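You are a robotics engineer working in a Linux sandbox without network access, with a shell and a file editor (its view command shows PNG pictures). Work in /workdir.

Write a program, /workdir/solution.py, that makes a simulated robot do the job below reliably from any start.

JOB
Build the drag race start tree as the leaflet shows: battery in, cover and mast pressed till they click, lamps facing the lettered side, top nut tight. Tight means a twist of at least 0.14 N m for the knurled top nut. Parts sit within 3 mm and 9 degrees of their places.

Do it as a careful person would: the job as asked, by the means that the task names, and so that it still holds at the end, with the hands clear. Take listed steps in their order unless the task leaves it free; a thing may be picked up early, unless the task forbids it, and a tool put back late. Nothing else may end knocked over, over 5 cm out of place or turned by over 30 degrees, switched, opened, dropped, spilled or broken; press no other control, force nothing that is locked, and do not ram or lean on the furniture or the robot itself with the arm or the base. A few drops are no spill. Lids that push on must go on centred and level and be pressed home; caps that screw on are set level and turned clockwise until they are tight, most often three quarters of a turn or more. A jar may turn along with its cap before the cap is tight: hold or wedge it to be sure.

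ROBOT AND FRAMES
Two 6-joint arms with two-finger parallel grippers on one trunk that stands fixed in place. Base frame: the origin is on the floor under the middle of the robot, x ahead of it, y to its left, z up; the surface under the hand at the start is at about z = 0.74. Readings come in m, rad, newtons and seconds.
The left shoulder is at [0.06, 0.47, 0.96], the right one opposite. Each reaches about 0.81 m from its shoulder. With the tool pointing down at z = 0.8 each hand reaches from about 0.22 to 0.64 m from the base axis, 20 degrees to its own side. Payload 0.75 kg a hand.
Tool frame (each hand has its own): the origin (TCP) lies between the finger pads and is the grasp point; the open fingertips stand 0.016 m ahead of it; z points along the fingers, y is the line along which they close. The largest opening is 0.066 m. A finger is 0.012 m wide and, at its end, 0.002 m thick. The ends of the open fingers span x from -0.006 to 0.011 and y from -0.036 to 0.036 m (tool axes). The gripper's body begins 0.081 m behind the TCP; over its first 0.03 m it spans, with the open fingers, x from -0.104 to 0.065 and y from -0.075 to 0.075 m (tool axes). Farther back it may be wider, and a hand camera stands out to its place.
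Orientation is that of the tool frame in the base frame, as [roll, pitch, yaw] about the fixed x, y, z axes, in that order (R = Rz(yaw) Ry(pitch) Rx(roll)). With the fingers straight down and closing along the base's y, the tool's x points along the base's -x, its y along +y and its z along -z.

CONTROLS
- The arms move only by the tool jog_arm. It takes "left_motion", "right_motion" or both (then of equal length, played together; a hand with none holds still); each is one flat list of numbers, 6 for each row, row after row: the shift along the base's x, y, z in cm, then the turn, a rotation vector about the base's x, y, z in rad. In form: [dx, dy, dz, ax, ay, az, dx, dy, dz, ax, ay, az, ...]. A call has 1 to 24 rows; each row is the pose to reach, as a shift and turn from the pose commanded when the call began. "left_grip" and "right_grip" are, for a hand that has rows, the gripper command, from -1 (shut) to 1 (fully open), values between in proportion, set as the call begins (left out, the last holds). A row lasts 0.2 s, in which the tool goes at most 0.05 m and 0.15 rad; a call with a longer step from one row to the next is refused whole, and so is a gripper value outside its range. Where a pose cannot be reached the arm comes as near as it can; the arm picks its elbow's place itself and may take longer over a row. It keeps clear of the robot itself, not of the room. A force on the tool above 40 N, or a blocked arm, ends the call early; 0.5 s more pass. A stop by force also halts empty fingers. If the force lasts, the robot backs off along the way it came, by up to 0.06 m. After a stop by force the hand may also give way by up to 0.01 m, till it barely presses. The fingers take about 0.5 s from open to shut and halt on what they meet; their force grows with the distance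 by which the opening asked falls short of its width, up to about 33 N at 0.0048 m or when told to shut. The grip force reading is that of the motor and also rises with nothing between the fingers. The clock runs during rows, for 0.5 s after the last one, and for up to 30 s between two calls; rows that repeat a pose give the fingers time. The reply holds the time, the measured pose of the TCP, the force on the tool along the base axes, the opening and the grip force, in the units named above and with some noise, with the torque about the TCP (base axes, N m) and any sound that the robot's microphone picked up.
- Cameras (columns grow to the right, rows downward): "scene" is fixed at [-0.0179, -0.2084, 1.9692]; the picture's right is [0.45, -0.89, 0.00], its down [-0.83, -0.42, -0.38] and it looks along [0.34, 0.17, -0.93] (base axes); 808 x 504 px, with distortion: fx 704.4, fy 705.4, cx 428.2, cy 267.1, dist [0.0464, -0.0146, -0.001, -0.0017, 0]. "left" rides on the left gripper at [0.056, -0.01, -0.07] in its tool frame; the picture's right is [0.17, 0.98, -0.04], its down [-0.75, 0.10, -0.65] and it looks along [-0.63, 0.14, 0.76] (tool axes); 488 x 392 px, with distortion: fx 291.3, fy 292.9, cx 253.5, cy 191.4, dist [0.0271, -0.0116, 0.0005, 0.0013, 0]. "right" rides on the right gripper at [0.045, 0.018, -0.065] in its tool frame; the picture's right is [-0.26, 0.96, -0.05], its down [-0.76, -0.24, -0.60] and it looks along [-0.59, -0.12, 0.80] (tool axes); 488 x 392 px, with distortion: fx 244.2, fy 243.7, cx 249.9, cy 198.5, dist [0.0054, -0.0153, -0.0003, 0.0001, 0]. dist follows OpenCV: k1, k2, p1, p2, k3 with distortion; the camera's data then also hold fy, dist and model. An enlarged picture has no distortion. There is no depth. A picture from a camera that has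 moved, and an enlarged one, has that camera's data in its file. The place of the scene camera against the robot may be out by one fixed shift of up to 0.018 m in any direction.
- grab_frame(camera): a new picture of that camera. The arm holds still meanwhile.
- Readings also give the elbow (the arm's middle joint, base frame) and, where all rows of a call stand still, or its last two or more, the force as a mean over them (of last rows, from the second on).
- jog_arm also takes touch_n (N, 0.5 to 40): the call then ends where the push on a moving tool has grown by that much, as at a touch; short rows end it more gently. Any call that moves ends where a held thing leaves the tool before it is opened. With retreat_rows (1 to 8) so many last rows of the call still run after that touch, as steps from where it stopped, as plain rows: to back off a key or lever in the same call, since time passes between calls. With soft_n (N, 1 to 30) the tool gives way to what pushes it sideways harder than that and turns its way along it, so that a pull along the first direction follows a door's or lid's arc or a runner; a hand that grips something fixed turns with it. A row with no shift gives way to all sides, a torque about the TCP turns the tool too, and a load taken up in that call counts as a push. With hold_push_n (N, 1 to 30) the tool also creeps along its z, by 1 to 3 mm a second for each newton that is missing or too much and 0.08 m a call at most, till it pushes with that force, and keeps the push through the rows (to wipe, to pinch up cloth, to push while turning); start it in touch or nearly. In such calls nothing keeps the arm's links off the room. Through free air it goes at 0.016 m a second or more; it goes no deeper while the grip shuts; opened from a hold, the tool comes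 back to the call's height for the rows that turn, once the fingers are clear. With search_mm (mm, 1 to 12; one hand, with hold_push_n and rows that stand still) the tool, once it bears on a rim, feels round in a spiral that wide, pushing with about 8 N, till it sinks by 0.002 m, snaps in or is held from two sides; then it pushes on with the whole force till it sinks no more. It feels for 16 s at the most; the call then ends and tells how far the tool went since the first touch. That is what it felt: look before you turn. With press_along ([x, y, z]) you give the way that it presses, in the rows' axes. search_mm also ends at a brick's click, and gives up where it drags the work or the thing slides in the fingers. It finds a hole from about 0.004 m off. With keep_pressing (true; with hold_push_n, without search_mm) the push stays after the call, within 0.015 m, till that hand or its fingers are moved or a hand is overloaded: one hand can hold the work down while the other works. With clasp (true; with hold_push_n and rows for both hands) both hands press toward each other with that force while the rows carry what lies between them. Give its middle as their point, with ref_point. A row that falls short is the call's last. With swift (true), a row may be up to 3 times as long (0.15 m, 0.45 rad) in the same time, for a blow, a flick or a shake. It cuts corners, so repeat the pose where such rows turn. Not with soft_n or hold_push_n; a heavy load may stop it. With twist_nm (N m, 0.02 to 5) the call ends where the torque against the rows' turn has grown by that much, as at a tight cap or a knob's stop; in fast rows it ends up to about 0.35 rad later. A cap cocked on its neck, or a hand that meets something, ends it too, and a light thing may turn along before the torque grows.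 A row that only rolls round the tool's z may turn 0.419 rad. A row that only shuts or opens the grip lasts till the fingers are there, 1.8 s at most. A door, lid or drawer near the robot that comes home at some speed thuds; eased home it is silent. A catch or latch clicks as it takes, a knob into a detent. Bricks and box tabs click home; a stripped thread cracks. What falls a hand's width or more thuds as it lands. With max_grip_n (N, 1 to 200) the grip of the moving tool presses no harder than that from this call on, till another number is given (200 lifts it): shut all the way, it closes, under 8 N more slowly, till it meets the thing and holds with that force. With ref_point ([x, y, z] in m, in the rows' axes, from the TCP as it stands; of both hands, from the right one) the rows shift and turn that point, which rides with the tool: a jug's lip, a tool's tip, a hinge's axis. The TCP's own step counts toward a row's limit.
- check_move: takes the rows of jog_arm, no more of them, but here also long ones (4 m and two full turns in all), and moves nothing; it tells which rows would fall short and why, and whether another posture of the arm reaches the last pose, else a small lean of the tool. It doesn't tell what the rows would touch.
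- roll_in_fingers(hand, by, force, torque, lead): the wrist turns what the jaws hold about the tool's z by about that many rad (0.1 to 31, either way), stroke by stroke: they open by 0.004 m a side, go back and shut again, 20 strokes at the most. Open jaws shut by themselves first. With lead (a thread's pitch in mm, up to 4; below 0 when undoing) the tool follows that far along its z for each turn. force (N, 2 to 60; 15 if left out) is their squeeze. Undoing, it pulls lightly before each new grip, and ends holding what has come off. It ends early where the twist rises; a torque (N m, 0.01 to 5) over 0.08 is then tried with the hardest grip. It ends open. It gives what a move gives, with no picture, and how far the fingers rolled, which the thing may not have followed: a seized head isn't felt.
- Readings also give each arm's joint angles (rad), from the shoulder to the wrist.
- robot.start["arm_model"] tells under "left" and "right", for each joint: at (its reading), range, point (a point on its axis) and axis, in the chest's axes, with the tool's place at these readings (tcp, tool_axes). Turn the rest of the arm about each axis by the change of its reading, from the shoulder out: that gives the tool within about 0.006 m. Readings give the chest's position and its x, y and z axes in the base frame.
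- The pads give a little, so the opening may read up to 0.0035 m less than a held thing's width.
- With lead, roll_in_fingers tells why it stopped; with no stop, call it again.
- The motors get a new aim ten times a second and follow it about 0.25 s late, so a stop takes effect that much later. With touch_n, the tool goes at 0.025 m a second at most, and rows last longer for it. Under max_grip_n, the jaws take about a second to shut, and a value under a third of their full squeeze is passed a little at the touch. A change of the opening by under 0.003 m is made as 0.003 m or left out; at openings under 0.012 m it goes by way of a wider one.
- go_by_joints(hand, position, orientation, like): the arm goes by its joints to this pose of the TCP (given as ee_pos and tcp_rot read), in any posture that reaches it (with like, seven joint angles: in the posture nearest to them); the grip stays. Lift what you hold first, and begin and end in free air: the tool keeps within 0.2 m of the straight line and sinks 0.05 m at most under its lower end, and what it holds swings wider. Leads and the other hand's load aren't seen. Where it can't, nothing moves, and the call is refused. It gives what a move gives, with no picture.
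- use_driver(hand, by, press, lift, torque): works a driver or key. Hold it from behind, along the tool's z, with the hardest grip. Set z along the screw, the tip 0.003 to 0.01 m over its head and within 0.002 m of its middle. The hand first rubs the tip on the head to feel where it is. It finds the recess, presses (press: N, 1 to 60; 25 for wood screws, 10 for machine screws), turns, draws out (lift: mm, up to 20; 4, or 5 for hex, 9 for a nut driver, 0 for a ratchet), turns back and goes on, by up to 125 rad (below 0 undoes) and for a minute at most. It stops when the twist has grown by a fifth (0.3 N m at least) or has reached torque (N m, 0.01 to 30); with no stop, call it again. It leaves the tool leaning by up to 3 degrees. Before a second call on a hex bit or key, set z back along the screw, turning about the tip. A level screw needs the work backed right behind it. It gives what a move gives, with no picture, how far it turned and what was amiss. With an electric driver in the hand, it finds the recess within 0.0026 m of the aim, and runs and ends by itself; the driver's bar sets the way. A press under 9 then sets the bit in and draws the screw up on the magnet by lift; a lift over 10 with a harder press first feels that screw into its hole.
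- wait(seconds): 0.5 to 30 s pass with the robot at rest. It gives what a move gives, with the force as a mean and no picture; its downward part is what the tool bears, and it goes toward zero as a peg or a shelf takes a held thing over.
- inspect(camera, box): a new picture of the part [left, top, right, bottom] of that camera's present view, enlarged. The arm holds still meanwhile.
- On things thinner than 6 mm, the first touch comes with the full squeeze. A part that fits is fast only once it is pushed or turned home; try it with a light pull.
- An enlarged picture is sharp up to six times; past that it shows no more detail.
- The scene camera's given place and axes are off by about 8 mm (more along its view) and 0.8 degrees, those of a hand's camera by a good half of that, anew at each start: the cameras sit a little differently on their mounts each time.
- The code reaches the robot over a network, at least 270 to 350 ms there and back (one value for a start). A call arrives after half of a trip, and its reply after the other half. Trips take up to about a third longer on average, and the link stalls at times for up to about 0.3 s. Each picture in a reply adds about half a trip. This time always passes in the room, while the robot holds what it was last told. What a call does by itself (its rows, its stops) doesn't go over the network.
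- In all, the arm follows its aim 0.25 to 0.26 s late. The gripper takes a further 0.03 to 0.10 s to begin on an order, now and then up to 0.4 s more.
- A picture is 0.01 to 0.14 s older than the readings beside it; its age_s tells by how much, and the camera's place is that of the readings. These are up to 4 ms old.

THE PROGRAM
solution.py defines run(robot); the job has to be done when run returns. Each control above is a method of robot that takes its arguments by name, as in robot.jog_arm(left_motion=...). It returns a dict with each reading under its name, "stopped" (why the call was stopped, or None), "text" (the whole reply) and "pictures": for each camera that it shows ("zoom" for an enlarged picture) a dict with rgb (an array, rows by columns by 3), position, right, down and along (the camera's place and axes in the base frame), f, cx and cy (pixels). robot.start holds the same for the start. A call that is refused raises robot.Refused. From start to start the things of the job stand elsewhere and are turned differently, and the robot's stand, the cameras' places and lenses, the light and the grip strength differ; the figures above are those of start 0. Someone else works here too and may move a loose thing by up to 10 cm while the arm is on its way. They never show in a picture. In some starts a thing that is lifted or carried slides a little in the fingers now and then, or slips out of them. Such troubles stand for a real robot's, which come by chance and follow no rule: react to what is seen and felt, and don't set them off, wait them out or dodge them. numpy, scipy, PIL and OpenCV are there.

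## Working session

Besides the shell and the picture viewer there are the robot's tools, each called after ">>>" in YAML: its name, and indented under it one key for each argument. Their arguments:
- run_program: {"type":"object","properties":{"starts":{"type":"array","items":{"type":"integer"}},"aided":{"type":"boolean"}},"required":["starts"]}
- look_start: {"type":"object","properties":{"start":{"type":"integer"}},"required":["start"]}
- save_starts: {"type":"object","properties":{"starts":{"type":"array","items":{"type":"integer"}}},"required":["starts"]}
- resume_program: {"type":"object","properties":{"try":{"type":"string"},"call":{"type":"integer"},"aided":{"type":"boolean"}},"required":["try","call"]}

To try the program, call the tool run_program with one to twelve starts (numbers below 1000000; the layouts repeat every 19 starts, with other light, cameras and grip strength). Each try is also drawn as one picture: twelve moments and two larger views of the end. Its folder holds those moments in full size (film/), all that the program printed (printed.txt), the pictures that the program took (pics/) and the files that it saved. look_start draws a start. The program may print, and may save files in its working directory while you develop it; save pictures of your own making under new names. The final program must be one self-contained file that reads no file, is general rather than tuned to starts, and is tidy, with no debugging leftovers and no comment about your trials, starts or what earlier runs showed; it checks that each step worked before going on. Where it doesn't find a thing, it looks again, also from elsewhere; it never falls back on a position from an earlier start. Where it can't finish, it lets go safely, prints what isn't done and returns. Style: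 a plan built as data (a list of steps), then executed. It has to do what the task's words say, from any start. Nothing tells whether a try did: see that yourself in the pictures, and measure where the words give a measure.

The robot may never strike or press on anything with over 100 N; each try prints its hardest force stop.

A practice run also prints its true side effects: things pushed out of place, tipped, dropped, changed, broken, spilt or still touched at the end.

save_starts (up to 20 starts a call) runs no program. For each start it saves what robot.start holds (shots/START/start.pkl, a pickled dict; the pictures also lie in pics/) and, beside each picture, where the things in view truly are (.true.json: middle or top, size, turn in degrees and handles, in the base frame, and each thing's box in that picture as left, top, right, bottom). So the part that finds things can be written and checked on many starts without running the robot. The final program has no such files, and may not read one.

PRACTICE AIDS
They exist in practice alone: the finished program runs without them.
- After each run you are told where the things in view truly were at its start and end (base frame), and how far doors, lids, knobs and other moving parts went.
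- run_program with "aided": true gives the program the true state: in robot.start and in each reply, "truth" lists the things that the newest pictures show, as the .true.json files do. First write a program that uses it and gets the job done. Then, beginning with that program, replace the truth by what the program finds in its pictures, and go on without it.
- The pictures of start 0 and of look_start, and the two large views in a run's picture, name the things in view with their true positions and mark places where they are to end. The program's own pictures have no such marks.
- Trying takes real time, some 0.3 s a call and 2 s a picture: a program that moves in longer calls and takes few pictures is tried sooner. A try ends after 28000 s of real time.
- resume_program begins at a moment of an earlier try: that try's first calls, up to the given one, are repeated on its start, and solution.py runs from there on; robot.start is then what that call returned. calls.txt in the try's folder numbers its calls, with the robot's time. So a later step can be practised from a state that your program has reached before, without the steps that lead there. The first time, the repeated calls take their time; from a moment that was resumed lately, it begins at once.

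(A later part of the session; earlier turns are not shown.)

```bash
cd /workdir && cat src/h_build.py
```

```text
# ---------------------------------------------------------------- the work

FIRM_TWIST, TIGHT_TWIST = 0.2, 0.16      # N m on the nut: aimed at, and the least that is taken for tight


class Builder:
    """Carries out the steps. Each can be begun anew after a Trouble, once recover has emptied the hand."""

    def __init__(self, robot, parts):
        self.link = Link(robot)
        self.arms = [Arm(self.link, name) for name in ("left", "right")]
        self.bench = Bench(self.link, self.arms, parts)
        self.planner = Planner(self.bench)
        self.arm = None        # the arm that is out over the mat
        self.move = None       # the move that is under way
        self.twin = np.eye(4)  # the seat, in the base's frame, that the held part is bound for
        self.touch_up = np.zeros(3)
        self.misses = 0        # how often the present part has failed to go in
        self.moments = []      # the wrist's torque readings while it turns the nut; most are its own friction

    # ---- getting about and looking

    @staticmethod
    def parked(arm):
        side = np.sign(arm.chain.shoulder[1])
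        return arm.chain.joints(frame(about_z(1.4 * side) @ DOWN, (0.1, 0.78 * side, 1.03)))

    def use(self, arm):
        """Only one arm at a time is out over the mat."""
        if self.arm not in (None, arm):
            self.travel(self.arm.calibration.tool(self.parked(self.arm)))
        self.arm = arm

    def travel(self, goal, width=None):
        self.arm.follow(self.planner.path(self.arm, goal), width)

    def look_round(self, arm, needed, effort):
        """Look over the mat with a hand's camera, till the arm is calibrated and the needed parts are found."""
        bench = self.bench
        for pose in self.planner.lookouts(arm):
            if len(arm.calibration.samples) < 3 or needed & set(bench.missing()):
                self.use(arm)
                self.travel(pose, FULL_WIDTH)
                view = bench.look(arm)
                if bench.missing():
                    bench.find(bench.overview([view]), effort)

    def search(self, *needed):
        """Find those of the parts whose place is not known, with every camera and with growing effort."""
        needed, bench = set(needed), self.bench
        for effort in (1, 2):
            if needed & set(bench.missing()):
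                self.use(None)
                bench.review(bench.overview(), effort)
                for arm in self.arms:
                    self.look_round(arm, needed, effort)
        for part in needed & set(bench.missing()):
            raise Trouble(f"the {part.name} was not found")

    def close_look(self, *points):
        return [self.bench.look(self.arm), self.arm.picture(np.vstack(points))]

    def locate(self, part, views):
        if not self.bench.refit(self.arm, part, views):
            raise Trouble(f"the {part.name} is not to be seen where it was")

    # ---- taking and setting down

    def check_grip(self):
        if not -4 * MM < self.arm.width - self.move.width < 3 * MM:
            raise Trouble(f"the fingers do not hold the {self.move.part.name}")

    def take_hold(self, move):
        arm, part, planned = move.arm, move.part, move.part.pose
        self.use(arm)
        self.move = move
        self.travel(shift(z=hover_height(part)) @ planned @ move.grasp, move.opening)
        self.locate(part, [self.bench.look(arm)])
        if part.kind is NUT and part.pose[2, 2] > 0.9:
            part.pose = frame(planned[:3, :3], part.pose[:3, 3])
        if norm(gap(planned, part.pose) / np.repeat([8 * MM, 0.2], 3)) > 1:
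            raise Trouble(f"the {part.name} lies otherwise than it seemed")
        tool = part.pose @ move.grasp
        arm.glide(shift(z=22 * MM) @ tool)
        arm.home_in(shift(z=16 * MM) @ tool, within=0.8 * MM)
        arm.sink_to(tool[2, 3])
        arm.grip(0, rows=3)
        self.check_grip()
        arm.load = shift(*apply(inverse(arm.pose), apply(tool, TIP)) * (1, 0, 1) - TIP) @ inverse(move.hold)

    def pick(self, move):
        self.take_hold(move)
        arm, start = self.arm, self.arm.pose
        self.bench.held = move.part
        arm.glide(shift(z=30 * MM) @ start, 4 * MM)
        if arm.pose[2, 3] < start[2, 3] + 15 * MM and arm.reading("ft_force")[2] < -10:
            arm.resume()
            self.let_go(move.part.pose)
            raise Trouble(f"the {move.part.name} does not come away")

    def let_go(self, pose):
        """Open the fingers on a part that has come to lie at this pose, and draw the hand off upward."""
        arm, part = self.arm, self.move.part
        self.bench.held = None
        self.bench.put(part, pose)
        arm.press(0 * UP)
        arm.grip(max(self.move.opening, arm.width + 4 * MM), rows=2)
        arm.glide(self.planner.raised(arm, arm.pose, arm.pose[2, 3] + hover_height(part)), 6 * MM)

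    def set_down(self, goal):
        """Put the held part on the mat, as level as the way it sits in the fingers allows."""
        arm, part = self.arm, self.bench.held
        self.travel(shift(z=HOVER) @ goal @ self.move.hold)
        self.bench.refit_held(arm, [self.bench.look(arm)])
        self.check_grip()
        tool = goal @ inverse(arm.load)
        if self.planner.strain(arm, tool) == np.inf:
            tool = goal @ self.move.hold
        rim = BLOCK_TOP * MM if part.kind is MAST else 0.0
        arm.glide(shift(z=rim + 14 * MM) @ tool)
        arm.home_in(shift(z=rim + 8 * MM) @ tool, arm.load[:3, 3], 0.5 * MM if rim else 2 * MM)
        lowest = [apply(pose, part.corners)[:, 2].min() for pose in (arm.pose @ arm.load, goal)]
        arm.lower(lowest[0] - lowest[1] + 2 * MM)
        self.let_go(goal)
        self.bench.refit(arm, part, [self.bench.look(arm)])

    def ferry(self, part):
        move = self.planner.ferrying(part)
        if move is None:
            raise Trouble(f"no way was found to bring the {part.name} within reach")
        self.pick(move)
        self.set_down(move.goal)
        self.search(part)

    def fetch(self, part):
        """Take the part in a grasp with which it can be fitted."""
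        for _ in range(4):
            move = self.planner.fitting(part)
            if move is not None:
                self.twin = inverse(self.bench.base.pose) @ move.goal
                return self.pick(move)
            self.ferry(part)
        raise Trouble(f"the {part.name} cannot be grasped")

    # ---- putting parts in

    def over_seat(self, height):
        return shift(*self.touch_up + height * UP) @ self.bench.base.pose @ self.twin

    @property
    def height(self):
        """Of the held part over its seat."""
        return (self.arm.pose @ self.arm.load)[2, 3] - self.over_seat(0)[2, 3]

    def sits(self, part, rise):
        """Whether a part was last seen square over its seat, and no higher than this."""
        if part.pose is None:
            return False
        seat = self.bench.base.pose @ part.seat
        off = part.place - apply(seat, part.middle)
        swing = wrap(yaw_of(part.pose) - yaw_of(seat), part.kind.period)
        return norm(off[:2]) < 2.5 * MM and off[2] < rise and np.hypot(tilt_of(part.pose), swing) < 0.09

    def measure(self, part):
        """Find the held part and the place where it goes in from the same pictures."""
        arm, bench = self.arm, self.bench
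        self.travel(self.planner.viewpoint(arm, self.over_seat(part.entry + LEAD_IN) @ inverse(arm.load)))
        views = self.close_look(apply(arm.pose @ arm.load, np.minimum(part.corners, 0.04)),
                                apply(bench.base.pose, bench.mouth(part).rows[:, :3]))
        self.check_grip()
        bench.refit_held(arm, views)
        self.locate(bench.base, views)
        self.touch_up = bench.mouth_error(arm, part, views)
        if not self.planner.workable(arm, self.over_seat(0)):
            raise Trouble(f"the {part.name} has slid in the fingers")

    def line_up(self, pose):
        arm = self.arm
        arm.glide(shift(z=6 * MM) @ pose @ inverse(arm.load), 5 * MM)
        arm.home_in(pose @ inverse(arm.load), arm.load[:3, 3])

    def work_down(self, height):
        """Lower the held part to this height, rocking it where it catches; False if it stays caught."""
        arm = self.arm
        arm.lower(self.height - height + 1.5 * MM)
        for sideways in (1.0, 1.8):
            if self.height > height + 1.5 * MM:
                arm.press(*circle(sideways, -4, 8), -3 * UP, point=arm.load[:3, 3])
        return self.height < height + 1.5 * MM

    def straight_in(self, part):
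        depth = min(part.entry - (3 * MM if part.kind is MAST else MM), 5.5 * MM if part.kind is NUT else 21 * MM)
        self.line_up(self.over_seat(part.entry + 3 * MM))
        return all(map(self.work_down, np.linspace(part.entry, part.entry - depth, 2 + int(depth / (8 * MM)))[1:]))

    def corner_first(self, part):
        """Hook one corner of the cover over the rim, draw it against the rim's corner, and lay the cover down."""
        arm = self.arm
        out = about_z(self.misses * QUARTER) @ (1, 1, 0)
        corner = out * (part.corners.max(0) - 3 * MM)
        lean = shift(*corner) @ frame(turn((-0.06 * out[1], 0.1 * out[0], 0))) @ shift(*-corner)
        self.line_up(self.over_seat(20 * MM) @ shift(*1.6 * MM * out) @ lean)
        arm.sink_to((self.over_seat(2.6 * MM) @ lean @ inverse(arm.load))[2, 3])
        arm.glide(arm.pose @ arm.load @ inverse(lean) @ shift(*-4.5 * MM * out) @ lean @ inverse(arm.load), MM, touching=True)
        arm.lower(3 * MM, MM)
        arm.glide(self.over_seat(-MM) @ shift(*-MM * out) @ inverse(arm.load), MM, touching=True)
        return self.height < 2.8 * MM

    def insert(self, part):
        """Take the part and lower it into its place, aiming a little wider after each miss."""
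        self.fetch(part)
        way_in = self.corner_first if part.kind is COVER else self.straight_in
        for _ in range(4):
            self.measure(part)
            self.touch_up += about_z(2.4 * self.misses) @ (0.4 * MM * np.sqrt(self.misses % 12), 0, 0)
            if way_in(part) or self.link.clicks:
                return self.check_grip()
            self.misses += 1
            self.arm.press(0 * UP)
            self.arm.glide(shift(z=part.entry + LEAD_IN - self.height) @ self.arm.pose, 3 * MM)
        raise Trouble(f"the {part.name} did not go in")

    def check_seat(self, part, rise):
        """See that a part that was let go sits in its place, no higher than this."""
        arm, bench = self.move.arm, self.bench
        self.use(arm)
        lookout = self.over_seat(max(part.release + hover_height(part), part.entry)) @ self.move.hold
        way = gap(arm.pose, lookout)
        if norm(way[:2]) > 20 * MM:
            self.travel(lookout, self.move.opening)
        elif way[2] > 10 * MM:
            arm.glide(self.planner.raised(arm, arm.pose, lookout[2, 3]), 6 * MM)
        views = self.close_look(apply(bench.base.pose @ part.seat, part.corners))
        self.locate(bench.base, views)
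        part.pose = bench.find_in_seat(arm, part, views)
        if not self.sits(part, rise):
            raise Trouble(f"the {part.name} does not sit in its place")

    def put_in(self, part, rise):
        """Bring a part into its place, unless it is there already, and let go of it."""
        if not self.sits(part, rise):
            self.insert(part)
            self.arm.lower(self.height - part.release + 2 * MM, 5 * MM)
            if not part.release:
                self.arm.press(-6 * UP)
            self.let_go(self.bench.base.pose @ part.seat)
        self.check_seat(part, rise)

    def press_home(self, part):
        """Press on top of the cover with shut fingers, or on the mast's shoulder with the fingers round its stud."""
        arm, bench = self.arm, self.bench
        axes = arm.pose[:3, :3]
        top = part.corners[:, 2].max()
        if part.kind is MAST:
            axes, top = about_z(np.arctan2(-axes[0, 1], axes[1, 1])) @ DOWN, MAST_NECK * MM * part.scale
            self.travel(frame(axes, apply(self.over_seat(HOVER), top * UP)) @ shift(*-TIP))
            self.locate(bench.base, [bench.look(arm)])
        tool = frame(axes, apply(bench.base.pose @ part.seat, top * UP)) @ shift(*-TIP)
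        arm.glide(shift(z=16 * MM) @ tool)
        arm.home_in(shift(z=(3 if part.kind is MAST else 8) * MM) @ tool, within=0.8 * MM)
        arm.grip(0, rows=3)
        arm.lower(arm.pose[2, 3] - tool[2, 3] + 2 * MM)
        for force in (10, 16, 22, 28, 33):
            if not self.link.clicks and arm.pose[2, 3] > tool[2, 3] - 8 * MM:
                arm.press(-force * UP)
        self.let_go(bench.base.pose @ part.seat)

    def mark_done(self, part):
        part.seated = True
        self.bench.put(self.bench.base, self.bench.base.pose)
        self.misses = self.link.clicks = 0

    # ---- the nut

    def wind_back(self, part):
        """Let go of the nut, turn the wrist back, and take hold again with the wrist's axis on the stud."""
        arm, bench = self.arm, self.bench
        arm.press(0 * UP)
        arm.grip(self.move.width + 20 * MM, rows=2)
        arm.follow(arm.arc(arm.q, np.r_[arm.q[:5], arm.chain.limits[5, 0] + 0.2]))
        views = self.close_look(apply(bench.base.pose, bench.mouth(part).rows[:, :3]))
        self.locate(bench.base, views)
        self.touch_up = bench.mouth_error(arm, part, views)
        part.pose = shift(z=3 * MM) @ bench.base.pose @ part.seat
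        tool = frame(about_z(yaw_of(arm.pose @ frame(DOWN))) @ DOWN, self.over_seat(TIP[2] + 7 * MM)[:3, 3])
        if norm(gap(arm.pose, tool)[:3]) > 10 * MM:
            arm.glide(shift(z=4 * MM) @ tool, 5 * MM)
        arm.home_in(tool, np.zeros(3))
        arm.grip(0, rows=3)
        self.check_grip()

    def turn_nut(self, bearing):
        """One stroke of the wrist, bearing down so that the base stays put; gives the greatest twist that it felt."""
        arm, twists, greatest = self.arm, [0.0], 0.0
        arm.press(-bearing * UP)
        while arm.q[5] < arm.chain.limits[5, 1] - 0.4 and greatest < FIRM_TWIST and min(twists[-20:]) < 0.08:
            arm.roll(0.3 if twists[-1] < 0.08 else 0.06)
            self.moments.append(arm.reading("moment")[2])
            twists.append(self.moments[-1] - np.median(self.moments[:60]))
            greatest = max(greatest, min(twists[-2:]))
        return greatest

    # ---- after a mishap

    def recover(self):
        """Empty the hand: put back what it still holds, and note where a lost part may have gone."""
        arm, part = self.arm, self.bench.held
        if part is not None:
            arm.grip(0, rows=2)
            if abs(arm.width - self.move.width + 0.5 * MM) < 3.5 * MM:
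                arm.press(0 * UP)
                return self.set_down(part.pose)
            seat = None if self.bench.base.pose is None else self.bench.base.pose @ part.seat
            self.let_go(seat if seat is not None and norm(gap(seat, arm.pose @ arm.load)[:2]) < 8 * MM else None)
        elif self.move is not None and arm is self.move.arm and arm.pose[2, 3] < 0.22:
            self.let_go(self.move.part.pose)

    # ---- the steps

    def survey(self, _):
        bench = self.bench
        if not len(bench.bare):
            for arm in self.arms:
                arm.follow(arm.arc(arm.q, self.parked(arm)))
            bench.find(bench.find_mat())
        for arm in self.arms:
            self.look_round(arm, set(bench.parts), 0)
        self.search(*set(bench.parts) - {bench.block})

    def make_room(self, _):
        """Slide the base within easy reach, and take aside what the tree would shut in."""
        planner, base = self.planner, self.bench.base
        self.search(*set(self.bench.parts) - {self.bench.block})
        planner.choose_site()
        if planner.site is not None:
            for part in planner.in_the_way():
                self.ferry(part)
            move, planner.site = planner.sliding(), None
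            self.take_hold(move)
            self.arm.drag((move.goal - base.pose)[:3, 3])
            self.let_go(move.goal)
            self.locate(base, [self.bench.look(self.arm)])
            if planner.work_left() == np.inf:
                raise Trouble("the base is still out of reach")
        for part in self.bench.standing(base, self.bench.block, self.bench.mast):
            if planner.shut_in(part):
                self.ferry(part)

    def lay_in(self, part):
        self.search(self.bench.base, part)
        self.put_in(part, 2.2 * MM)
        self.mark_done(part)

    def click_in(self, part):
        self.search(self.bench.base, *[part] * (not self.link.clicks))
        if not self.link.clicks:
            self.put_in(part, 0.75 * part.entry)
        if not self.link.clicks:
            self.press_home(part)
        if not self.link.clicks:
            raise Trouble(f"the {part.name} did not click")
        self.mark_done(part)

    def screw_on(self, part):
        bench, bearing = self.bench, 5.0
        self.search(bench.base, part)
        if self.sits(part, 0.7 * part.entry):
            self.check_seat(part, 0.7 * part.entry)
        else:
            self.insert(part)
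            bench.held, part.pose = None, shift(z=5 * MM) @ bench.base.pose @ part.seat
            self.turn_nut(bearing)
        twist = 0.0
        for _ in range(12):
            before = bench.base.pose
            self.wind_back(part)
            if twist > 0.08:
                bearing = np.clip(bearing + (3 if abs(gap(before, bench.base.pose)[5]) > 0.1 else -2), 1, 12)
            twist = self.turn_nut(bearing)
            if twist > TIGHT_TWIST:
                self.let_go(bench.base.pose @ part.seat)
                self.check_seat(part, 2.5 * MM)
                return self.mark_done(part)
        raise Trouble("the nut does not get tight")
```

>>> run_program:
  starts: [200,201,202,203]

```text
start 200: the program ran to its end; ended at 1957 s after 808 calls; force stops 0; side effects: none; picture: runs/026_start200/film.png
truly, at the start (base frame, m): start tree base middle [0.5, 0.0, 0.764], turned 6.0 degrees; block battery middle [0.455, 0.189, 0.753], turned -50.0 degrees; red lamp pod middle [0.534, 0.152, 0.755], turned 87.0 degrees; green lamp pod middle [0.568, -0.117, 0.755], turned -51.0 degrees; amber lamp pod middle [0.348, 0.1, 0.755], turned -87.0 degrees; amber lamp pod middle [0.4, -0.172, 0.755], turned 108.0 degrees; amber lamp pod middle [0.373, 0.19, 0.755], turned -166.0 degrees; white lamp pod middle [0.468, -0.111, 0.755], turned 17.0 degrees; battery cover middle [0.375, -0.084, 0.756], turned -90.0 degrees; square mast middle [0.56, -0.207, 0.832], turned -88.0 degrees; knurled top nut middle [0.431, -0.296, 0.755], turned -101.0 degrees
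truly, at the end (base frame, m): start tree base middle [0.429, -0.084, 0.764], turned 2.0 degrees; block battery middle [0.47, -0.084, 0.773], turned 2.0 degrees; red lamp pod middle [0.398, -0.089, 0.794], turned 2.0 degrees; green lamp pod middle [0.398, -0.089, 0.816], turned 2.0 degrees; amber lamp pod middle [0.399, -0.089, 0.838], turned 2.0 degrees; amber lamp pod middle [0.398, -0.089, 0.881], turned 2.0 degrees; amber lamp pod middle [0.399, -0.089, 0.86], turned 2.0 degrees; white lamp pod middle [0.398, -0.089, 0.903], turned 2.0 degrees; battery cover middle [0.471, -0.083, 0.775], turned 1.0 degrees; knurled top nut middle [0.398, -0.085, 0.925], turned -69.0 degrees
truly, parts that move: flat teal box inner wall turns from 90 (shut) to 0 (open) degrees: 0 at the start, 0 to 0 on the way, 0 at the end; flat teal box wall top turns from 90 (shut) to 0 (open) degrees: -0 at the start, -0 to -0 on the way, -0 at the end; flat teal box left front ear turns from 90 (shut) to 0 (open) degrees: -0 at the start, -0 to -0 on the way, -0 at the end; flat teal box front wall turns from 90 (shut) to 0 (open) degrees: -0 at the start, -0 to -0 on the way, -0 at the end; flat teal box left side turns from 90 (shut) to 0 (open) degrees: 0 at the start, 0 to 0 on the way, 0 at the end; flat teal box left back ear turns from 90 (shut) to 0 (open) degrees: 0 at the start, 0 to 0 on the way, 0 at the end; flat teal box left lid wing turns from 90 (shut) to 0 (open) degrees: 0 at the start, 0 to 0 on the way, 0 at the end; flat teal box right front ear turns from 90 (shut) to 0 (open) degrees: -0 at the start, -0 to -0 on the way, -0 at the end
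[808] END real 2407 s cpu 151 s

start 201: the program ran to its end; ended at 1143 s after 454 calls; force stops 0; side effects: none; picture: runs/026_start201/film.png
truly, at the start (base frame, m): start tree base middle [0.525, -0.025, 0.757], turned -89.0 degrees; block battery middle [0.359, 0.117, 0.747], turned -178.0 degrees; red lamp pod middle [0.501, 0.122, 0.748], turned 60.0 degrees; green lamp pod middle [0.437, -0.287, 0.748], turned -106.0 degrees; amber lamp pod middle [0.298, 0.119, 0.748], turned 98.0 degrees; amber lamp pod middle [0.355, -0.046, 0.748], turned 163.0 degrees; amber lamp pod middle [0.395, 0.054, 0.748], turned 6.0 degrees; white lamp pod middle [0.412, 0.178, 0.748], turned -79.0 degrees; battery cover middle [0.45, -0.168, 0.749], turned -8.0 degrees; square mast middle [0.524, -0.19, 0.825], turned -85.0 degrees; knurled top nut middle [0.33, -0.221, 0.748], turned -140.0 degrees; boxed car middle [0.539, -0.457, 0.751], turned 28.0 degrees
truly, at the end (base frame, m): start tree base middle [0.36, -0.076, 0.757], turned -73.0 degrees; block battery middle [0.373, -0.116, 0.766], turned -73.0 degrees; red lamp pod middle [0.501, 0.122, 0.748], turned 60.0 degrees; green lamp pod middle [0.437, -0.287, 0.748], turned -106.0 degrees; amber lamp pod middle [0.298, 0.119, 0.748], turned 98.0 degrees; amber lamp pod middle [0.447, -0.179, 0.748], turned -56.0 degrees; amber lamp pod middle [0.365, 0.059, 0.748], turned -175.0 degrees; white lamp pod middle [0.412, 0.178, 0.748], turned -79.0 degrees; battery cover middle [0.372, -0.116, 0.768], turned -72.0 degrees; square mast middle [0.592, -0.184, 0.801], turned -86.0 degrees; knurled top nut middle [0.33, -0.221, 0.748], turned -140.0 degrees
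truly, parts that move: flat teal box inner wall turns from 90 (shut) to 0 (open) degrees: 0 at the start, 0 to 0 on the way, 0 at the end; flat teal box wall top turns from 90 (shut) to 0 (open) degrees: -0 at the start, -0 to -0 on the way, -0 at the end; flat teal box front wall turns from 90 (shut) to 0 (open) degrees: -0 at the start, -0 to -0 on the way, -0 at the end; flat teal box right front ear turns from 90 (shut) to 0 (open) degrees: -0 at the start, -0 to -0 on the way, -0 at the end; flat teal box left front ear turns from 90 (shut) to 0 (open) degrees: -0 at the start, -0 to -0 on the way, -0 at the end; flat teal box left side turns from 90 (shut) to 0 (open) degrees: 0 at the start, 0 to 0 on the way, 0 at the end; flat teal box left back ear turns from 90 (shut) to 0 (open) degrees: 0 at the start, 0 to 0 on the way, 0 at the end; flat teal box left lid wing turns from 90 (shut) to 0 (open) degrees: 0 at the start, 0 to 0 on the way, 0 at the end
[448] Not done: press the mast in till it clicks; slide 
[454] END real 1092 s cpu 75 s

start 202: the program ran to its end; ended at 1642 s after 692 calls; force stops 0; side effects: none; picture: runs/026_start202/film.png
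truly, at the start (base frame, m): start tree base middle [0.321, -0.367, 0.762], turned -18.0 degrees; block battery middle [0.317, -0.113, 0.752], turned -126.0 degrees; red lamp pod middle [0.38, -0.022, 0.754], turned 177.0 degrees; green lamp pod middle [0.52, -0.205, 0.754], turned 77.0 degrees; amber lamp pod middle [0.305, -0.25, 0.754], turned -124.0 degrees; amber lamp pod middle [0.413, -0.246, 0.754], turned -119.0 degrees; amber lamp pod middle [0.49, -0.073, 0.754], turned -152.0 degrees; white lamp pod middle [0.368, 0.099, 0.754], turned 68.0 degrees; battery cover middle [0.399, -0.098, 0.755], turned 41.0 degrees; square mast middle [0.44, -0.332, 0.83], turned -102.0 degrees; knurled top nut middle [0.431, 0.058, 0.753], turned 152.0 degrees; boxed car middle [0.326, -0.549, 0.756], turned 19.0 degrees; start tree leaflet middle [0.654, -0.219, 0.874], turned -103.0 degrees; flat teal box left front ear middle [0.253, -0.622, 0.743], turned to -0.0 degrees (shut 90.0, open 0.0); flat teal box left side middle [0.344, -0.641, 0.743], turned to 0.0 degrees (shut 90.0, open 0.0); flat teal box left back ear middle [0.432, -0.66, 0.743], turned to 0.0 degrees (shut 90.0, open 0.0)
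truly, at the end (base frame, m): start tree base middle [0.321, -0.367, 0.762], turned -18.0 degrees; block battery middle [0.36, -0.379, 0.77], turned -18.0 degrees; red lamp pod middle [0.29, -0.361, 0.793], turned -17.0 degrees; green lamp pod middle [0.29, -0.361, 0.815], turned -17.0 degrees; amber lamp pod middle [0.29, -0.361, 0.836], turned -19.0 degrees; amber lamp pod middle [0.29, -0.361, 0.858], turned -18.0 degrees; amber lamp pod middle [0.29, -0.361, 0.88], turned -18.0 degrees; white lamp pod middle [0.29, -0.361, 0.902], turned -20.0 degrees; battery cover middle [0.36, -0.38, 0.773], turned -18.0 degrees; knurled top nut middle [0.291, -0.357, 0.924], turned 13.0 degrees; flat teal box inner wall middle [0.187, -0.708, 0.743], turned to 0.0 degrees (shut 90.0, open 0.0); flat teal box right front ear middle [0.213, -0.814, 0.743], turned to -0.0 degrees (shut 90.0, open 0.0); flat teal box wall top middle [0.211, -0.713, 0.743], turned to -0.0 degrees (shut 90.0, open 0.0); flat teal box front wall middle [0.235, -0.718, 0.743], turned to -0.0 degrees (shut 90.0, open 0.0); boxed car middle [0.224, -0.914, 0.756], turned 10.0 degrees; flat teal box right side middle [0.304, -0.833, 0.743], turned to 0.0 degrees (shut 90.0, open 0.0)
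truly, parts that move: flat teal box left front ear turns from 90 (shut) to 0 (open) degrees: -0 at the start, -0 to -0 on the way, -0 at the end; flat teal box left side turns from 90 (shut) to 0 (open) degrees: 0 at the start, 0 to 0 on the way, 0 at the end; flat teal box left back ear turns from 90 (shut) to 0 (open) degrees: 0 at the start, 0 to 0 on the way, 0 at the end; flat teal box front wall turns from 90 (shut) to 0 (open) degrees: -0 at the start, -0 to -0 on the way, -0 at the end; flat teal box inner wall turns from 90 (shut) to 0 (open) degrees: 0 at the start, 0 to 0 on the way, 0 at the end; flat teal box wall top turns from 90 (shut) to 0 (open) degrees: -0 at the start, -0 to -0 on the way, -0 at the end; flat teal box right side turns from 90 (shut) to 0 (open) degrees: 0 at the start, 0 to 0 on the way, 0 at the end; flat teal box right front ear turns from 90 (shut) to 0 (open) degrees: -0 at the start, -0 to -0 on the way, -0 at the end
[692] END real 2186 s cpu 144 s

start 203: the program ran to its end; ended at 1806 s after 740 calls; force stops 0; side effects: none; picture: runs/026_start203/film.png
truly, at the start (base frame, m): start tree base middle [0.449, -0.066, 0.751], turned -114.0 degrees; block battery middle [0.364, -0.012, 0.742], turned -33.0 degrees; red lamp pod middle [0.275, -0.242, 0.743], turned -173.0 degrees; green lamp pod middle [0.482, 0.127, 0.743], turned 153.0 degrees; amber lamp pod middle [0.269, -0.122, 0.743], turned 75.0 degrees; amber lamp pod middle [0.43, -0.343, 0.743], turned 61.0 degrees; amber lamp pod middle [0.354, -0.244, 0.743], turned 91.0 degrees; white lamp pod middle [0.27, 0.024, 0.743], turned 107.0 degrees; battery cover middle [0.474, -0.205, 0.744], turned -103.0 degrees; square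 mast middle [0.43, -0.257, 0.813], turned -94.0 degrees; knurled top nut middle [0.395, 0.061, 0.743], turned -140.0 degrees; boxed car middle [0.409, -0.469, 0.745], turned 22.0 degrees; start tree leaflet middle [0.634, -0.099, 0.865], turned -94.0 degrees; flat teal box left front ear middle [0.288, -0.571, 0.733], turned to -0.0 degrees (shut 90.0, open 0.0); flat teal box left side middle [0.381, -0.576, 0.733], turned to 0.0 degrees (shut 90.0, open 0.0); flat teal box left back ear middle [0.471, -0.582, 0.733], turned to 0.0 degrees (shut 90.0, open 0.0)
truly, at the end (base frame, m): start tree base middle [0.398, -0.128, 0.751], turned -115.0 degrees; block battery middle [0.382, -0.161, 0.76], turned -115.0 degrees; red lamp pod middle [0.407, -0.101, 0.779], turned -115.0 degrees; green lamp pod middle [0.407, -0.1, 0.798], turned -115.0 degrees; amber lamp pod middle [0.407, -0.101, 0.818], turned -115.0 degrees; amber lamp pod middle [0.407, -0.1, 0.858], turned -115.0 degrees; amber lamp pod middle [0.407, -0.1, 0.838], turned -115.0 degrees; white lamp pod middle [0.407, -0.101, 0.877], turned -115.0 degrees; battery cover middle [0.382, -0.162, 0.761], turned -115.0 degrees; square mast middle [0.41, -0.102, 0.825], turned -25.0 degrees; knurled top nut middle [0.41, -0.102, 0.898], turned 24.0 degrees; flat teal box right front ear middle [0.276, -0.766, 0.733], turned to -0.0 degrees (shut 90.0, open 0.0); flat teal box inner wall middle [0.235, -0.665, 0.733], turned to 0.0 degrees (shut 90.0, open 0.0); flat teal box wall top middle [0.259, -0.667, 0.733], turned to -0.0 degrees (shut 90.0, open 0.0); flat teal box front wall middle [0.284, -0.669, 0.733], turned to -0.0 degrees (shut 90.0, open 0.0); flat teal box right side middle [0.368, -0.772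, 0.733], turned to 0.0 degrees (shut 90.0, open 0.0)
truly, parts that move: flat teal box left front ear turns from 90 (shut) to 0 (open) degrees: -0 at the start, -0 to -0 on the way, -0 at the end; flat teal box left side turns from 90 (shut) to 0 (open) degrees: 0 at the start, 0 to 0 on the way, 0 at the end; flat teal box left back ear turns from 90 (shut) to 0 (open) degrees: 0 at the start, 0 to 0 on the way, 0 at the end; flat teal box front wall turns from 90 (shut) to 0 (open) degrees: -0 at the start, -0 to -0 on the way, -0 at the end; flat teal box wall top turns from 90 (shut) to 0 (open) degrees: -0 at the start, -0 to -0 on the way, -0 at the end; flat teal box inner wall turns from 90 (shut) to 0 (open) degrees: 0 at the start, 0 to 0 on the way, 0 at the end; flat teal box right front ear turns from 90 (shut) to 0 (open) degrees: -0 at the start, -0 to -0 on the way, -0 at the end; flat teal box right side turns from 90 (shut) to 0 (open) degrees: 0 at the start, 0 to 0 on the way, 0 at the end
[740] END real 2397 s cpu 144 s
```

```bash
cd /workdir && cat src/e_arm.py src/i_run.py
```

```text
# ---------------------------------------------------------------- the arms

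HALF_PLAY = np.array([5.0, 11.5, 7.5, 2.5, 2.5, 4.5]) * 1e-3     # each joint's friction band, rad
RUN_UP = np.array([8, 7, 9, 8, -16, 14]) * 1e-3                  # and its last stretch of way to a fine position
STIFFNESS = np.array([43.0, 265.0, 227.0, 78.0, 37.0, 10.4])     # of each joint's servo, N m/rad
MOVING = [0, 1, 3, 4, 5, 6]                                      # the six real joints among the seven read
TIP = np.array([3.4, 0.0, 15.5]) * MM                            # middle between the fingertips, tool frame
FULL_WIDTH = 66 * MM
CAMERA_SLACK = (6 * MM,) * 3 + (0.008,) * 3 + (FIXED,)


class Trouble(Exception):
    """A step did not work out as planned."""


class Chain:
    """Closed-form kinematics of one arm: a waist, two links and a three-axis wrist."""

    def __init__(self, model, chest):
        points, tcp = apply(chest, model["point"]), apply(chest, model["tcp"])
        self.shoulder = points[1]
        self.upper, self.fore = norm(points[3] - points[1]), norm(points[5] - points[3])
        self.hand = norm(tcp - points[5])
        q = self.joints(frame(np.array(model["tool_axes"]).T, tcp))
        axes = gap(self.tool(q), self.tool(q + 0.01 * np.eye(6)))[:, 3:]
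        self.signs = np.sign((axes * np.array(model["axis"])[MOVING]).sum(1))
        self.zero = q - self.signs * np.array(model["at"])[MOVING]
        self.limits = np.sort([self.angles(ends) for ends in np.array(model["range"]).T], axis=0).T

    def angles(self, readings):
        return self.signs * readings[MOVING] + self.zero

    @staticmethod
    def _swing(about_z, about_y):
        cz, sz, cy, sy = np.cos(about_z), np.sin(about_z), np.cos(about_y), np.sin(about_y)
        return np.stack([cz * cy, -sz, cz * sy, sz * cy, cz, sz * sy, -sy, 0 * sy, cy], -1).reshape(cz.shape + (3, 3))

    def links(self, q):
        """Elbow, wrist and tool pose for one set of joint angles or for an array of sets."""
        fore = self._swing(q[..., 0], q[..., 1] + q[..., 2])
        elbow = self.shoulder + self.upper * self._swing(q[..., 0], q[..., 1])[..., 2]
        wrist = elbow + self.fore * fore[..., 2]
        tool = np.zeros(q.shape[:-1] + (4, 4)) + np.eye(4)
        tool[..., :3, :3] = fore @ self._swing(q[..., 3], q[..., 4]) @ self._swing(q[..., 5], 0 * q[..., 5])
        tool[..., :3, 3] = wrist + self.hand * tool[..., :3, 2]
        return elbow, wrist, tool

    def tool(self, q):
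        return self.links(q)[2]

    def joints(self, tool):
        """Joint angles for tool poses; out of reach, the elbow comes out straight."""
        to = tool[..., :3, 3] - self.hand * tool[..., :3, 2] - self.shoulder
        bend = (norm(to) ** 2 - self.upper ** 2 - self.fore ** 2) / (2 * self.upper * self.fore)
        elbow = np.arccos(np.clip(bend, -1, 1))
        waist = np.arctan2(to[..., 1], to[..., 0])
        shoulder = np.arctan2(norm(to[..., :2]), to[..., 2]) - np.arctan2(
            self.fore * np.sin(elbow), self.upper + self.fore * np.cos(elbow))
        rest = np.swapaxes(self._swing(waist, shoulder + elbow), -1, -2) @ tool[..., :3, :3]
        return np.stack([waist, shoulder, elbow, np.arctan2(rest[..., 1, 2], rest[..., 0, 2]),
                         np.arccos(np.clip(rest[..., 2, 2], -1, 1)),
                         np.arctan2(rest[..., 2, 1], -rest[..., 2, 0])], -1)

    @staticmethod
    def burden(q):
        """How much of its greatest load by gravity each joint bears."""
        level, plumb = np.sin(q[..., 1] + q[..., 2]), np.cos(q[..., 1] + q[..., 2])
        roll, pitch = q[..., 3], q[..., 4]
        elbow = level + 0.25 * (level * np.cos(pitch) + plumb * np.cos(roll) * np.sin(pitch))
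        return np.stack([0 * roll, 0.6 * np.sin(q[..., 1]) + 0.4 * elbow, elbow, -level * np.sin(roll) * np.sin(pitch),
                         plumb * np.sin(pitch) + level * np.cos(roll) * np.cos(pitch), 0 * roll], -1)


class Calibration:
    """Where the tool truly is over the mat for given joint readings, learned from the hand's pictures."""

    SPREAD = np.r_[[0.015] * 3, 0.008, 0.008, 0.04,      # the robot's stand
                   [0.001] * 3, 0.008, 0.008, 0.04,      # the tool on the wrist
                   FIXED, [0.03] * 4, FIXED,             # the joints' zeros
                   FIXED, [0.02] * 4, FIXED]             # the joints' give under gravity
    NOISE = np.r_[[0.7 * MM] * 3, [0.003] * 3]

    def __init__(self, chain, stand):
        self.chain, self.stand = chain, stand
        self.values = np.zeros(len(self.SPREAD))
        self.doubt = np.diag(self.SPREAD ** 2)
        self.touch_up = np.eye(4)
        self.samples = []

    def _ends(self, values):
        pivot = shift(*self.chain.shoulder)
        return nudged(self.stand @ pivot, values[:6]) @ inverse(pivot), nudged(self.touch_up, values[6:12])

    def links(self, q, values=None):
        values = self.values if values is None else values
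        stand, mount = self._ends(values)
        elbow, wrist, tool = self.chain.links(q + values[12:18] + values[18:] * self.chain.burden(q))
        return apply(stand, elbow), apply(stand, wrist), stand @ tool @ mount

    def tool(self, q, values=None):
        return self.links(q, values)[2]

    def joints(self, tool):
        stand, mount = self._ends(self.values)
        true = self.chain.joints(inverse(stand) @ tool @ inverse(mount))
        q = true
        for _ in range(3):
            q = true - self.values[12:18] - self.values[18:] * self.chain.burden(q)
        return q

    def _slopes(self, q):
        here = self.tool(q)
        return np.stack([gap(here, self.tool(q, self.values + step)) for step in 1e-5 * np.eye(len(self.values))], -1) / 1e-5

    def uncertainty(self, q):
        slopes = self._slopes(q)[:2]
        return float(np.sqrt(np.trace(slopes @ self.doubt @ slopes.T)))

    def learn(self, q, tool):
        self.samples = [sample for sample in self.samples if norm(sample[0] - q) > 0.05] + [(q, tool)]
        angles, tools = map(np.array, zip(*self.samples))
        self.touch_up = np.eye(4)
        for leeway in (1e3, 4.0, 4.0):
            miss = gap(self.tool(angles), tools) / self.NOISE
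            trust = 1 / np.sqrt(1 + (norm(miss)[:, None] / leeway) ** 2)
            slopes = (self._slopes(angles) * (trust / self.NOISE)[..., None]).reshape(-1, len(self.values))
            self.doubt = np.linalg.inv(slopes.T @ slopes + np.diag(self.SPREAD ** -2))
            self.values += self.doubt @ (slopes.T @ (trust * miss).ravel() - self.values / self.SPREAD ** 2)
        self.touch_up = inverse(self.tool(q)) @ tool


class Link:
    """The line to the robot: keeps the newest readings and what the microphone has heard."""

    def __init__(self, robot):
        self.robot, self.start, self.readings = robot, robot.start, robot.start
        self.clicks = 0

    def call(self, control, **arguments):
        try:
            reply = getattr(self.robot, control)(**arguments)
        except self.robot.Refused as refusal:
            raise Trouble(f"{control} was refused: {refusal}") from refusal
        if "left_ee_pos" in reply:
            self.readings = reply
        self.clicks += any(sound in reply["text"].partition("heard")[2] for sound in ("snap", "click"))
        return reply

    def picture(self, camera, pose, points=None):
        """The camera's whole view, or an enlargement of the part that shows the points."""
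        whole = View(self.start["pictures"][camera])
        whole.pose = pose
        low, high = np.zeros(2), whole.size
        if points is not None:
            pixels = np.clip(whole.project(points), 0, whole.size)
            size = whole.size * np.clip((np.ptp(pixels, axis=0) / whole.size).max() * 1.15, 1 / 6, 1)
            low = np.clip((pixels.min(0) + pixels.max(0) - size) / 2, 0, whole.size - size)
            high = low + size
        view = View(self.call("inspect", camera=camera, box=np.r_[low, high].astype(int).tolist())["pictures"]["zoom"])
        view.pose = pose
        return view


class Arm:
    """One arm: its readings, its hand camera, and moves that allow for the joints' sag and friction."""

    SAG = np.array([0.0, 0.026, 0.010, 0.004, 0.008, 0.0])

    def __init__(self, link, name):
        self.link, self.name = link, name
        self.chain = Chain(link.start["arm_model"][name], shift(*link.start["chest position"]))
        self.calibration = Calibration(self.chain, np.eye(4))
        self.mount = inverse(self.chain.tool(self.q)) @ View(link.start["pictures"][name]).given
        self.mount_known = False
        self.load = np.eye(4)          # the pose of what it holds, in the tool frame
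        self.side = np.zeros(6)        # where in its friction band each joint's command lies, -1 to 1
        self.bias = np.zeros(6)
        self.aim = self._commands(self.q, self.side)

    def reading(self, what):
        return np.asarray(self.link.readings[f"{self.name}_{what}"], float)

    @property
    def q(self):
        return self.chain.angles(self.reading("joint angles"))

    @property
    def pose(self):
        return self.calibration.tool(self.q)

    @property
    def width(self):
        return float(self.reading("width"))

    @property
    def shoulder(self):
        return apply(self.calibration.stand, self.chain.shoulder)

    def picture(self, points=None):
        return self.link.picture(self.name, self.pose @ self.mount, points)

    def _commands(self, q, side):
        return q - self.SAG * self.chain.burden(q) + self.bias + side * HALF_PLAY

    def _levers(self, point):
        """How a point that rides with the tool moves with each joint."""
        tools = self.calibration.tool(self.q + 1e-5 * np.eye(6)) @ shift(*point)
        return (tools[:, :3, 3] - apply(self.pose, point)) / 1e-5

    def send(self, commands, width=None, **options):
        """Play rows of joint commands."""
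        if width is not None:
            options[f"{self.name}_grip"] = float(np.clip(2 * width / FULL_WIDTH - 1, -1, 1))
        for batch in np.array_split(commands, -(-len(commands) // 24)):
            rows = gap(self.chain.tool(self.aim), self.chain.tool(batch)) * (100, 100, 100, 1, 1, 1)
            reply = self.link.call("jog_arm", **{f"{self.name}_motion": rows.round(5).ravel().tolist()}, **options)
            self.aim = batch[-1]
            if reply["stopped"]:
                self.resume()
                raise Trouble(f"the {self.name} arm was stopped: {reply['stopped']}")

    def resume(self):
        """Take up the command anew after the robot has changed it by itself."""
        self.side, self.bias = np.zeros(6), np.zeros(6)
        self.aim = self._commands(self.q, self.side)

    def grip(self, width, rows=1):
        self.send([self.aim] * rows, width)

    def _relearn(self, start):
        """After a move in free air, what is left between command and reading is the joints' own lag."""
        lead = self.aim - self._commands(self.q, 0)
        moved = ((self.q - start) * self.side > 0.001) | (np.abs(self.q - start) > 0.03)
        self.side = np.where(moved & (np.abs(self.side) > 0.99), self.side, np.clip(lead / HALF_PLAY, -1, 1))
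        self.bias = self.bias + lead - self.side * HALF_PLAY

    def follow(self, path, width=None, touching=False):
        """Run through joint readings, a row each."""
        start = last = self.q
        commands = []
        for q in path:
            self.side = np.clip(self.side + (q - last) / 0.0007, -1, 1)
            commands.append(self._commands(q, self.side))
            last = q
        self.send(commands + commands[-1:] * 2, width)
        if not touching:
            self._relearn(start)

    def line(self, goal, step, start=None):
        """Joint readings along the straight way to a tool pose."""
        start = self.pose if start is None else start
        way = gap(start, goal)
        rows = int(max(norm(way[:3]) / step, norm(way[3:]) / min(8 * step, 0.1))) + 1
        return self.calibration.joints(np.array([nudged(start, way * (row + 1) / rows) for row in range(rows)]))

    def arc(self, start, end):
        """Joint readings along the way by the joints between two postures, easing in and out."""
        rows = 2
        while True:
            share = np.linspace(0, 1, rows + 1)
            path = start + np.outer(share - 0.04 * np.sin(2 * np.pi * share), end - start)
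            steps = gap(self.chain.tool(path[:-1]), self.chain.tool(path[1:]))
            if norm(steps[:, :3]).max() < 0.03 and norm(steps[:, 3:]).max() < 0.11:
                return path[1:]
            rows += 1 + rows // 8

    def glide(self, goal, step=8 * MM, touching=False):
        self.follow(self.line(goal, step), touching=touching)

    def _shifted(self, way):
        """The command moved without any turn, which is the finest move that the arm has."""
        return self.chain.joints(shift(*way @ self.calibration.stand[:3, :3]) @ self.chain.tool(self.aim))

    def _level(self, command, like):
        """The command with its wrist set so that the tool points as in another."""
        way = self.chain.links(command)[1] - self.chain.links(like)[1]
        return self.chain.joints(shift(*way) @ self.chain.tool(like))

    def home_in(self, goal, point=TIP, within=0.5 * MM):
        """Set the tool in free air. Every joint comes in from the same side each time, so its lag repeats."""
        self.side = np.sign(RUN_UP)
        command = self._commands(self.calibration.joints(goal), self.side)
        for attempt in range(12):
            back = command - RUN_UP - 2.6 * self.side * HALF_PLAY
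            self.send([(self.aim + back) / 2, back, back, command - RUN_UP,
                       *(self._level(command - RUN_UP * share, command) for share in (0.65, 0.3, 0, 0))])
            self.bias = self.bias + (command - self._commands(self.q, self.side)) / min(attempt + 1, 4)
            miss = gap(self.pose @ shift(*point), goal @ shift(*point)) / (1 + 0.06 * attempt)
            if norm(miss[:2]) < within and abs(miss[2]) < 2 * MM and np.abs(miss[3:] / (2, 2, 1)).max() < 0.006:
                break
            command = self._commands(self.calibration.joints(goal), self.side)

    def lower(self, depth, step=2 * MM):
        """Go straight down from where home_in has set the tool."""
        rows = [self._shifted(-UP * down) for down in np.linspace(0, depth, 2 + int(abs(depth) / step))[1:]]
        self.send(rows + rows[-1:])

    def sink_to(self, height):
        for _ in range(2):
            if self.pose[2, 3] > height + 0.8 * MM:
                self.lower(self.pose[2, 3] - height, 3 * MM)

    def press(self, *forces, point=TIP):
        """Push with each of these forces in turn on what the tool bears against."""
        q, levers, rows = self.q, self._levers(point), [self.aim]
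        for force in forces:
            give = levers @ force / STIFFNESS
            self.side = np.clip(give / HALF_PLAY * 4, -1, 1)
            goal = self._commands(q, self.side) + give
            rows += list(np.linspace(rows[-1], goal, 2 + int(norm(goal - rows[-1]) / 0.015))[1:])
        self.send(rows[1:] + rows[-1:] * 2)

    def drag(self, way):
        """Draw a thing that is too heavy to lift over the table, learning the force that this takes."""
        start, force = self.pose, 3 * UP + 2 * unit(way)
        for _ in range(20 + int(norm(way) / (8 * MM))):
            done = (self.pose - start)[:3, 3] @ unit(way)
            if done > norm(way) - 3 * MM:
                return
            goal = shift(*unit(way) * min(done + 12 * MM, norm(way) + 3 * MM)) @ start
            q = self.calibration.joints(goal)
            self.side = np.clip((q - self.q) / 0.005, -1, 1)
            command = self._commands(q, self.side) + self._levers(TIP) @ force / STIFFNESS
            self.send([*np.linspace(self.aim, command, 4)[1:], command])
            force[:2] += 150 * (goal - self.pose)[:2, 3]
            if norm(force) > 25:
                break
        raise Trouble("what the hand holds does not slide")

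    def roll(self, angle):
        """Turn the wrist's last joint alone."""
        self.send(self.aim + np.outer(np.linspace(0, angle, 4)[1:], np.eye(6)[5]))

# ---------------------------------------------------------------- the plan

LAMPS = ("red", "green", "amber", "amber", "amber", "white")     # from the foot of the mast up
TREE_TOP = PLATE_TOP + MAST_TOP
TRIES = 8


@dataclass
class Step:
    task: str
    action: Callable
    part: Part = None


def make_plan():
    return [
        Step("find the parts", Builder.survey),
        Step("bring the base within reach", Builder.make_room),
        Step("lay the battery in its bay", Builder.lay_in, Part("battery", BATTERY, "blue", (BAY_X, 0, PLATE_TOP), BAY_TOP)),
        Step("press the cover on till it clicks", Builder.click_in, Part("cover", COVER, None, (BAY_X, 0, PLATE_TOP), BAY_TOP)),
        Step("press the mast in till it clicks", Builder.click_in, Part("mast", MAST, None, (SOCKET_X, 0, PLATE_TOP), SOCKET_TOP)),
        *(Step(f"slide on lamp pod {level + 1} ({tint})", Builder.lay_in,
               Part(f"{tint} pod", POD, tint, (SOCKET_X, 0, SOCKET_TOP + level * POD_HEIGHT), TREE_TOP))
          for level, tint in enumerate(LAMPS)),
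        Step("screw the top nut tight", Builder.screw_on,
             Part("nut", NUT, "amber", (SOCKET_X, 0, SOCKET_TOP + len(LAMPS) * POD_HEIGHT), TREE_TOP)),
    ]


def carry_out(builder, step):
    for attempt in range(TRIES):
        try:
            if attempt:
                builder.recover()
            step.action(builder, step.part)
            return True
        except Trouble as trouble:
            print(f"{step.task}: {trouble}")
    return False


def run(robot):
    plan = make_plan()
    builder = Builder(robot, [step.part for step in plan if step.part])
    for index, step in enumerate(plan):
        if not carry_out(builder, step):
            print("Not done: " + "; ".join(step.task for step in plan[index:]))
            carry_out(builder, Step("let go", lambda *_: builder.recover()))
            break
    carry_out(builder, Step("take the hands clear", lambda *_: builder.use(None)))
```

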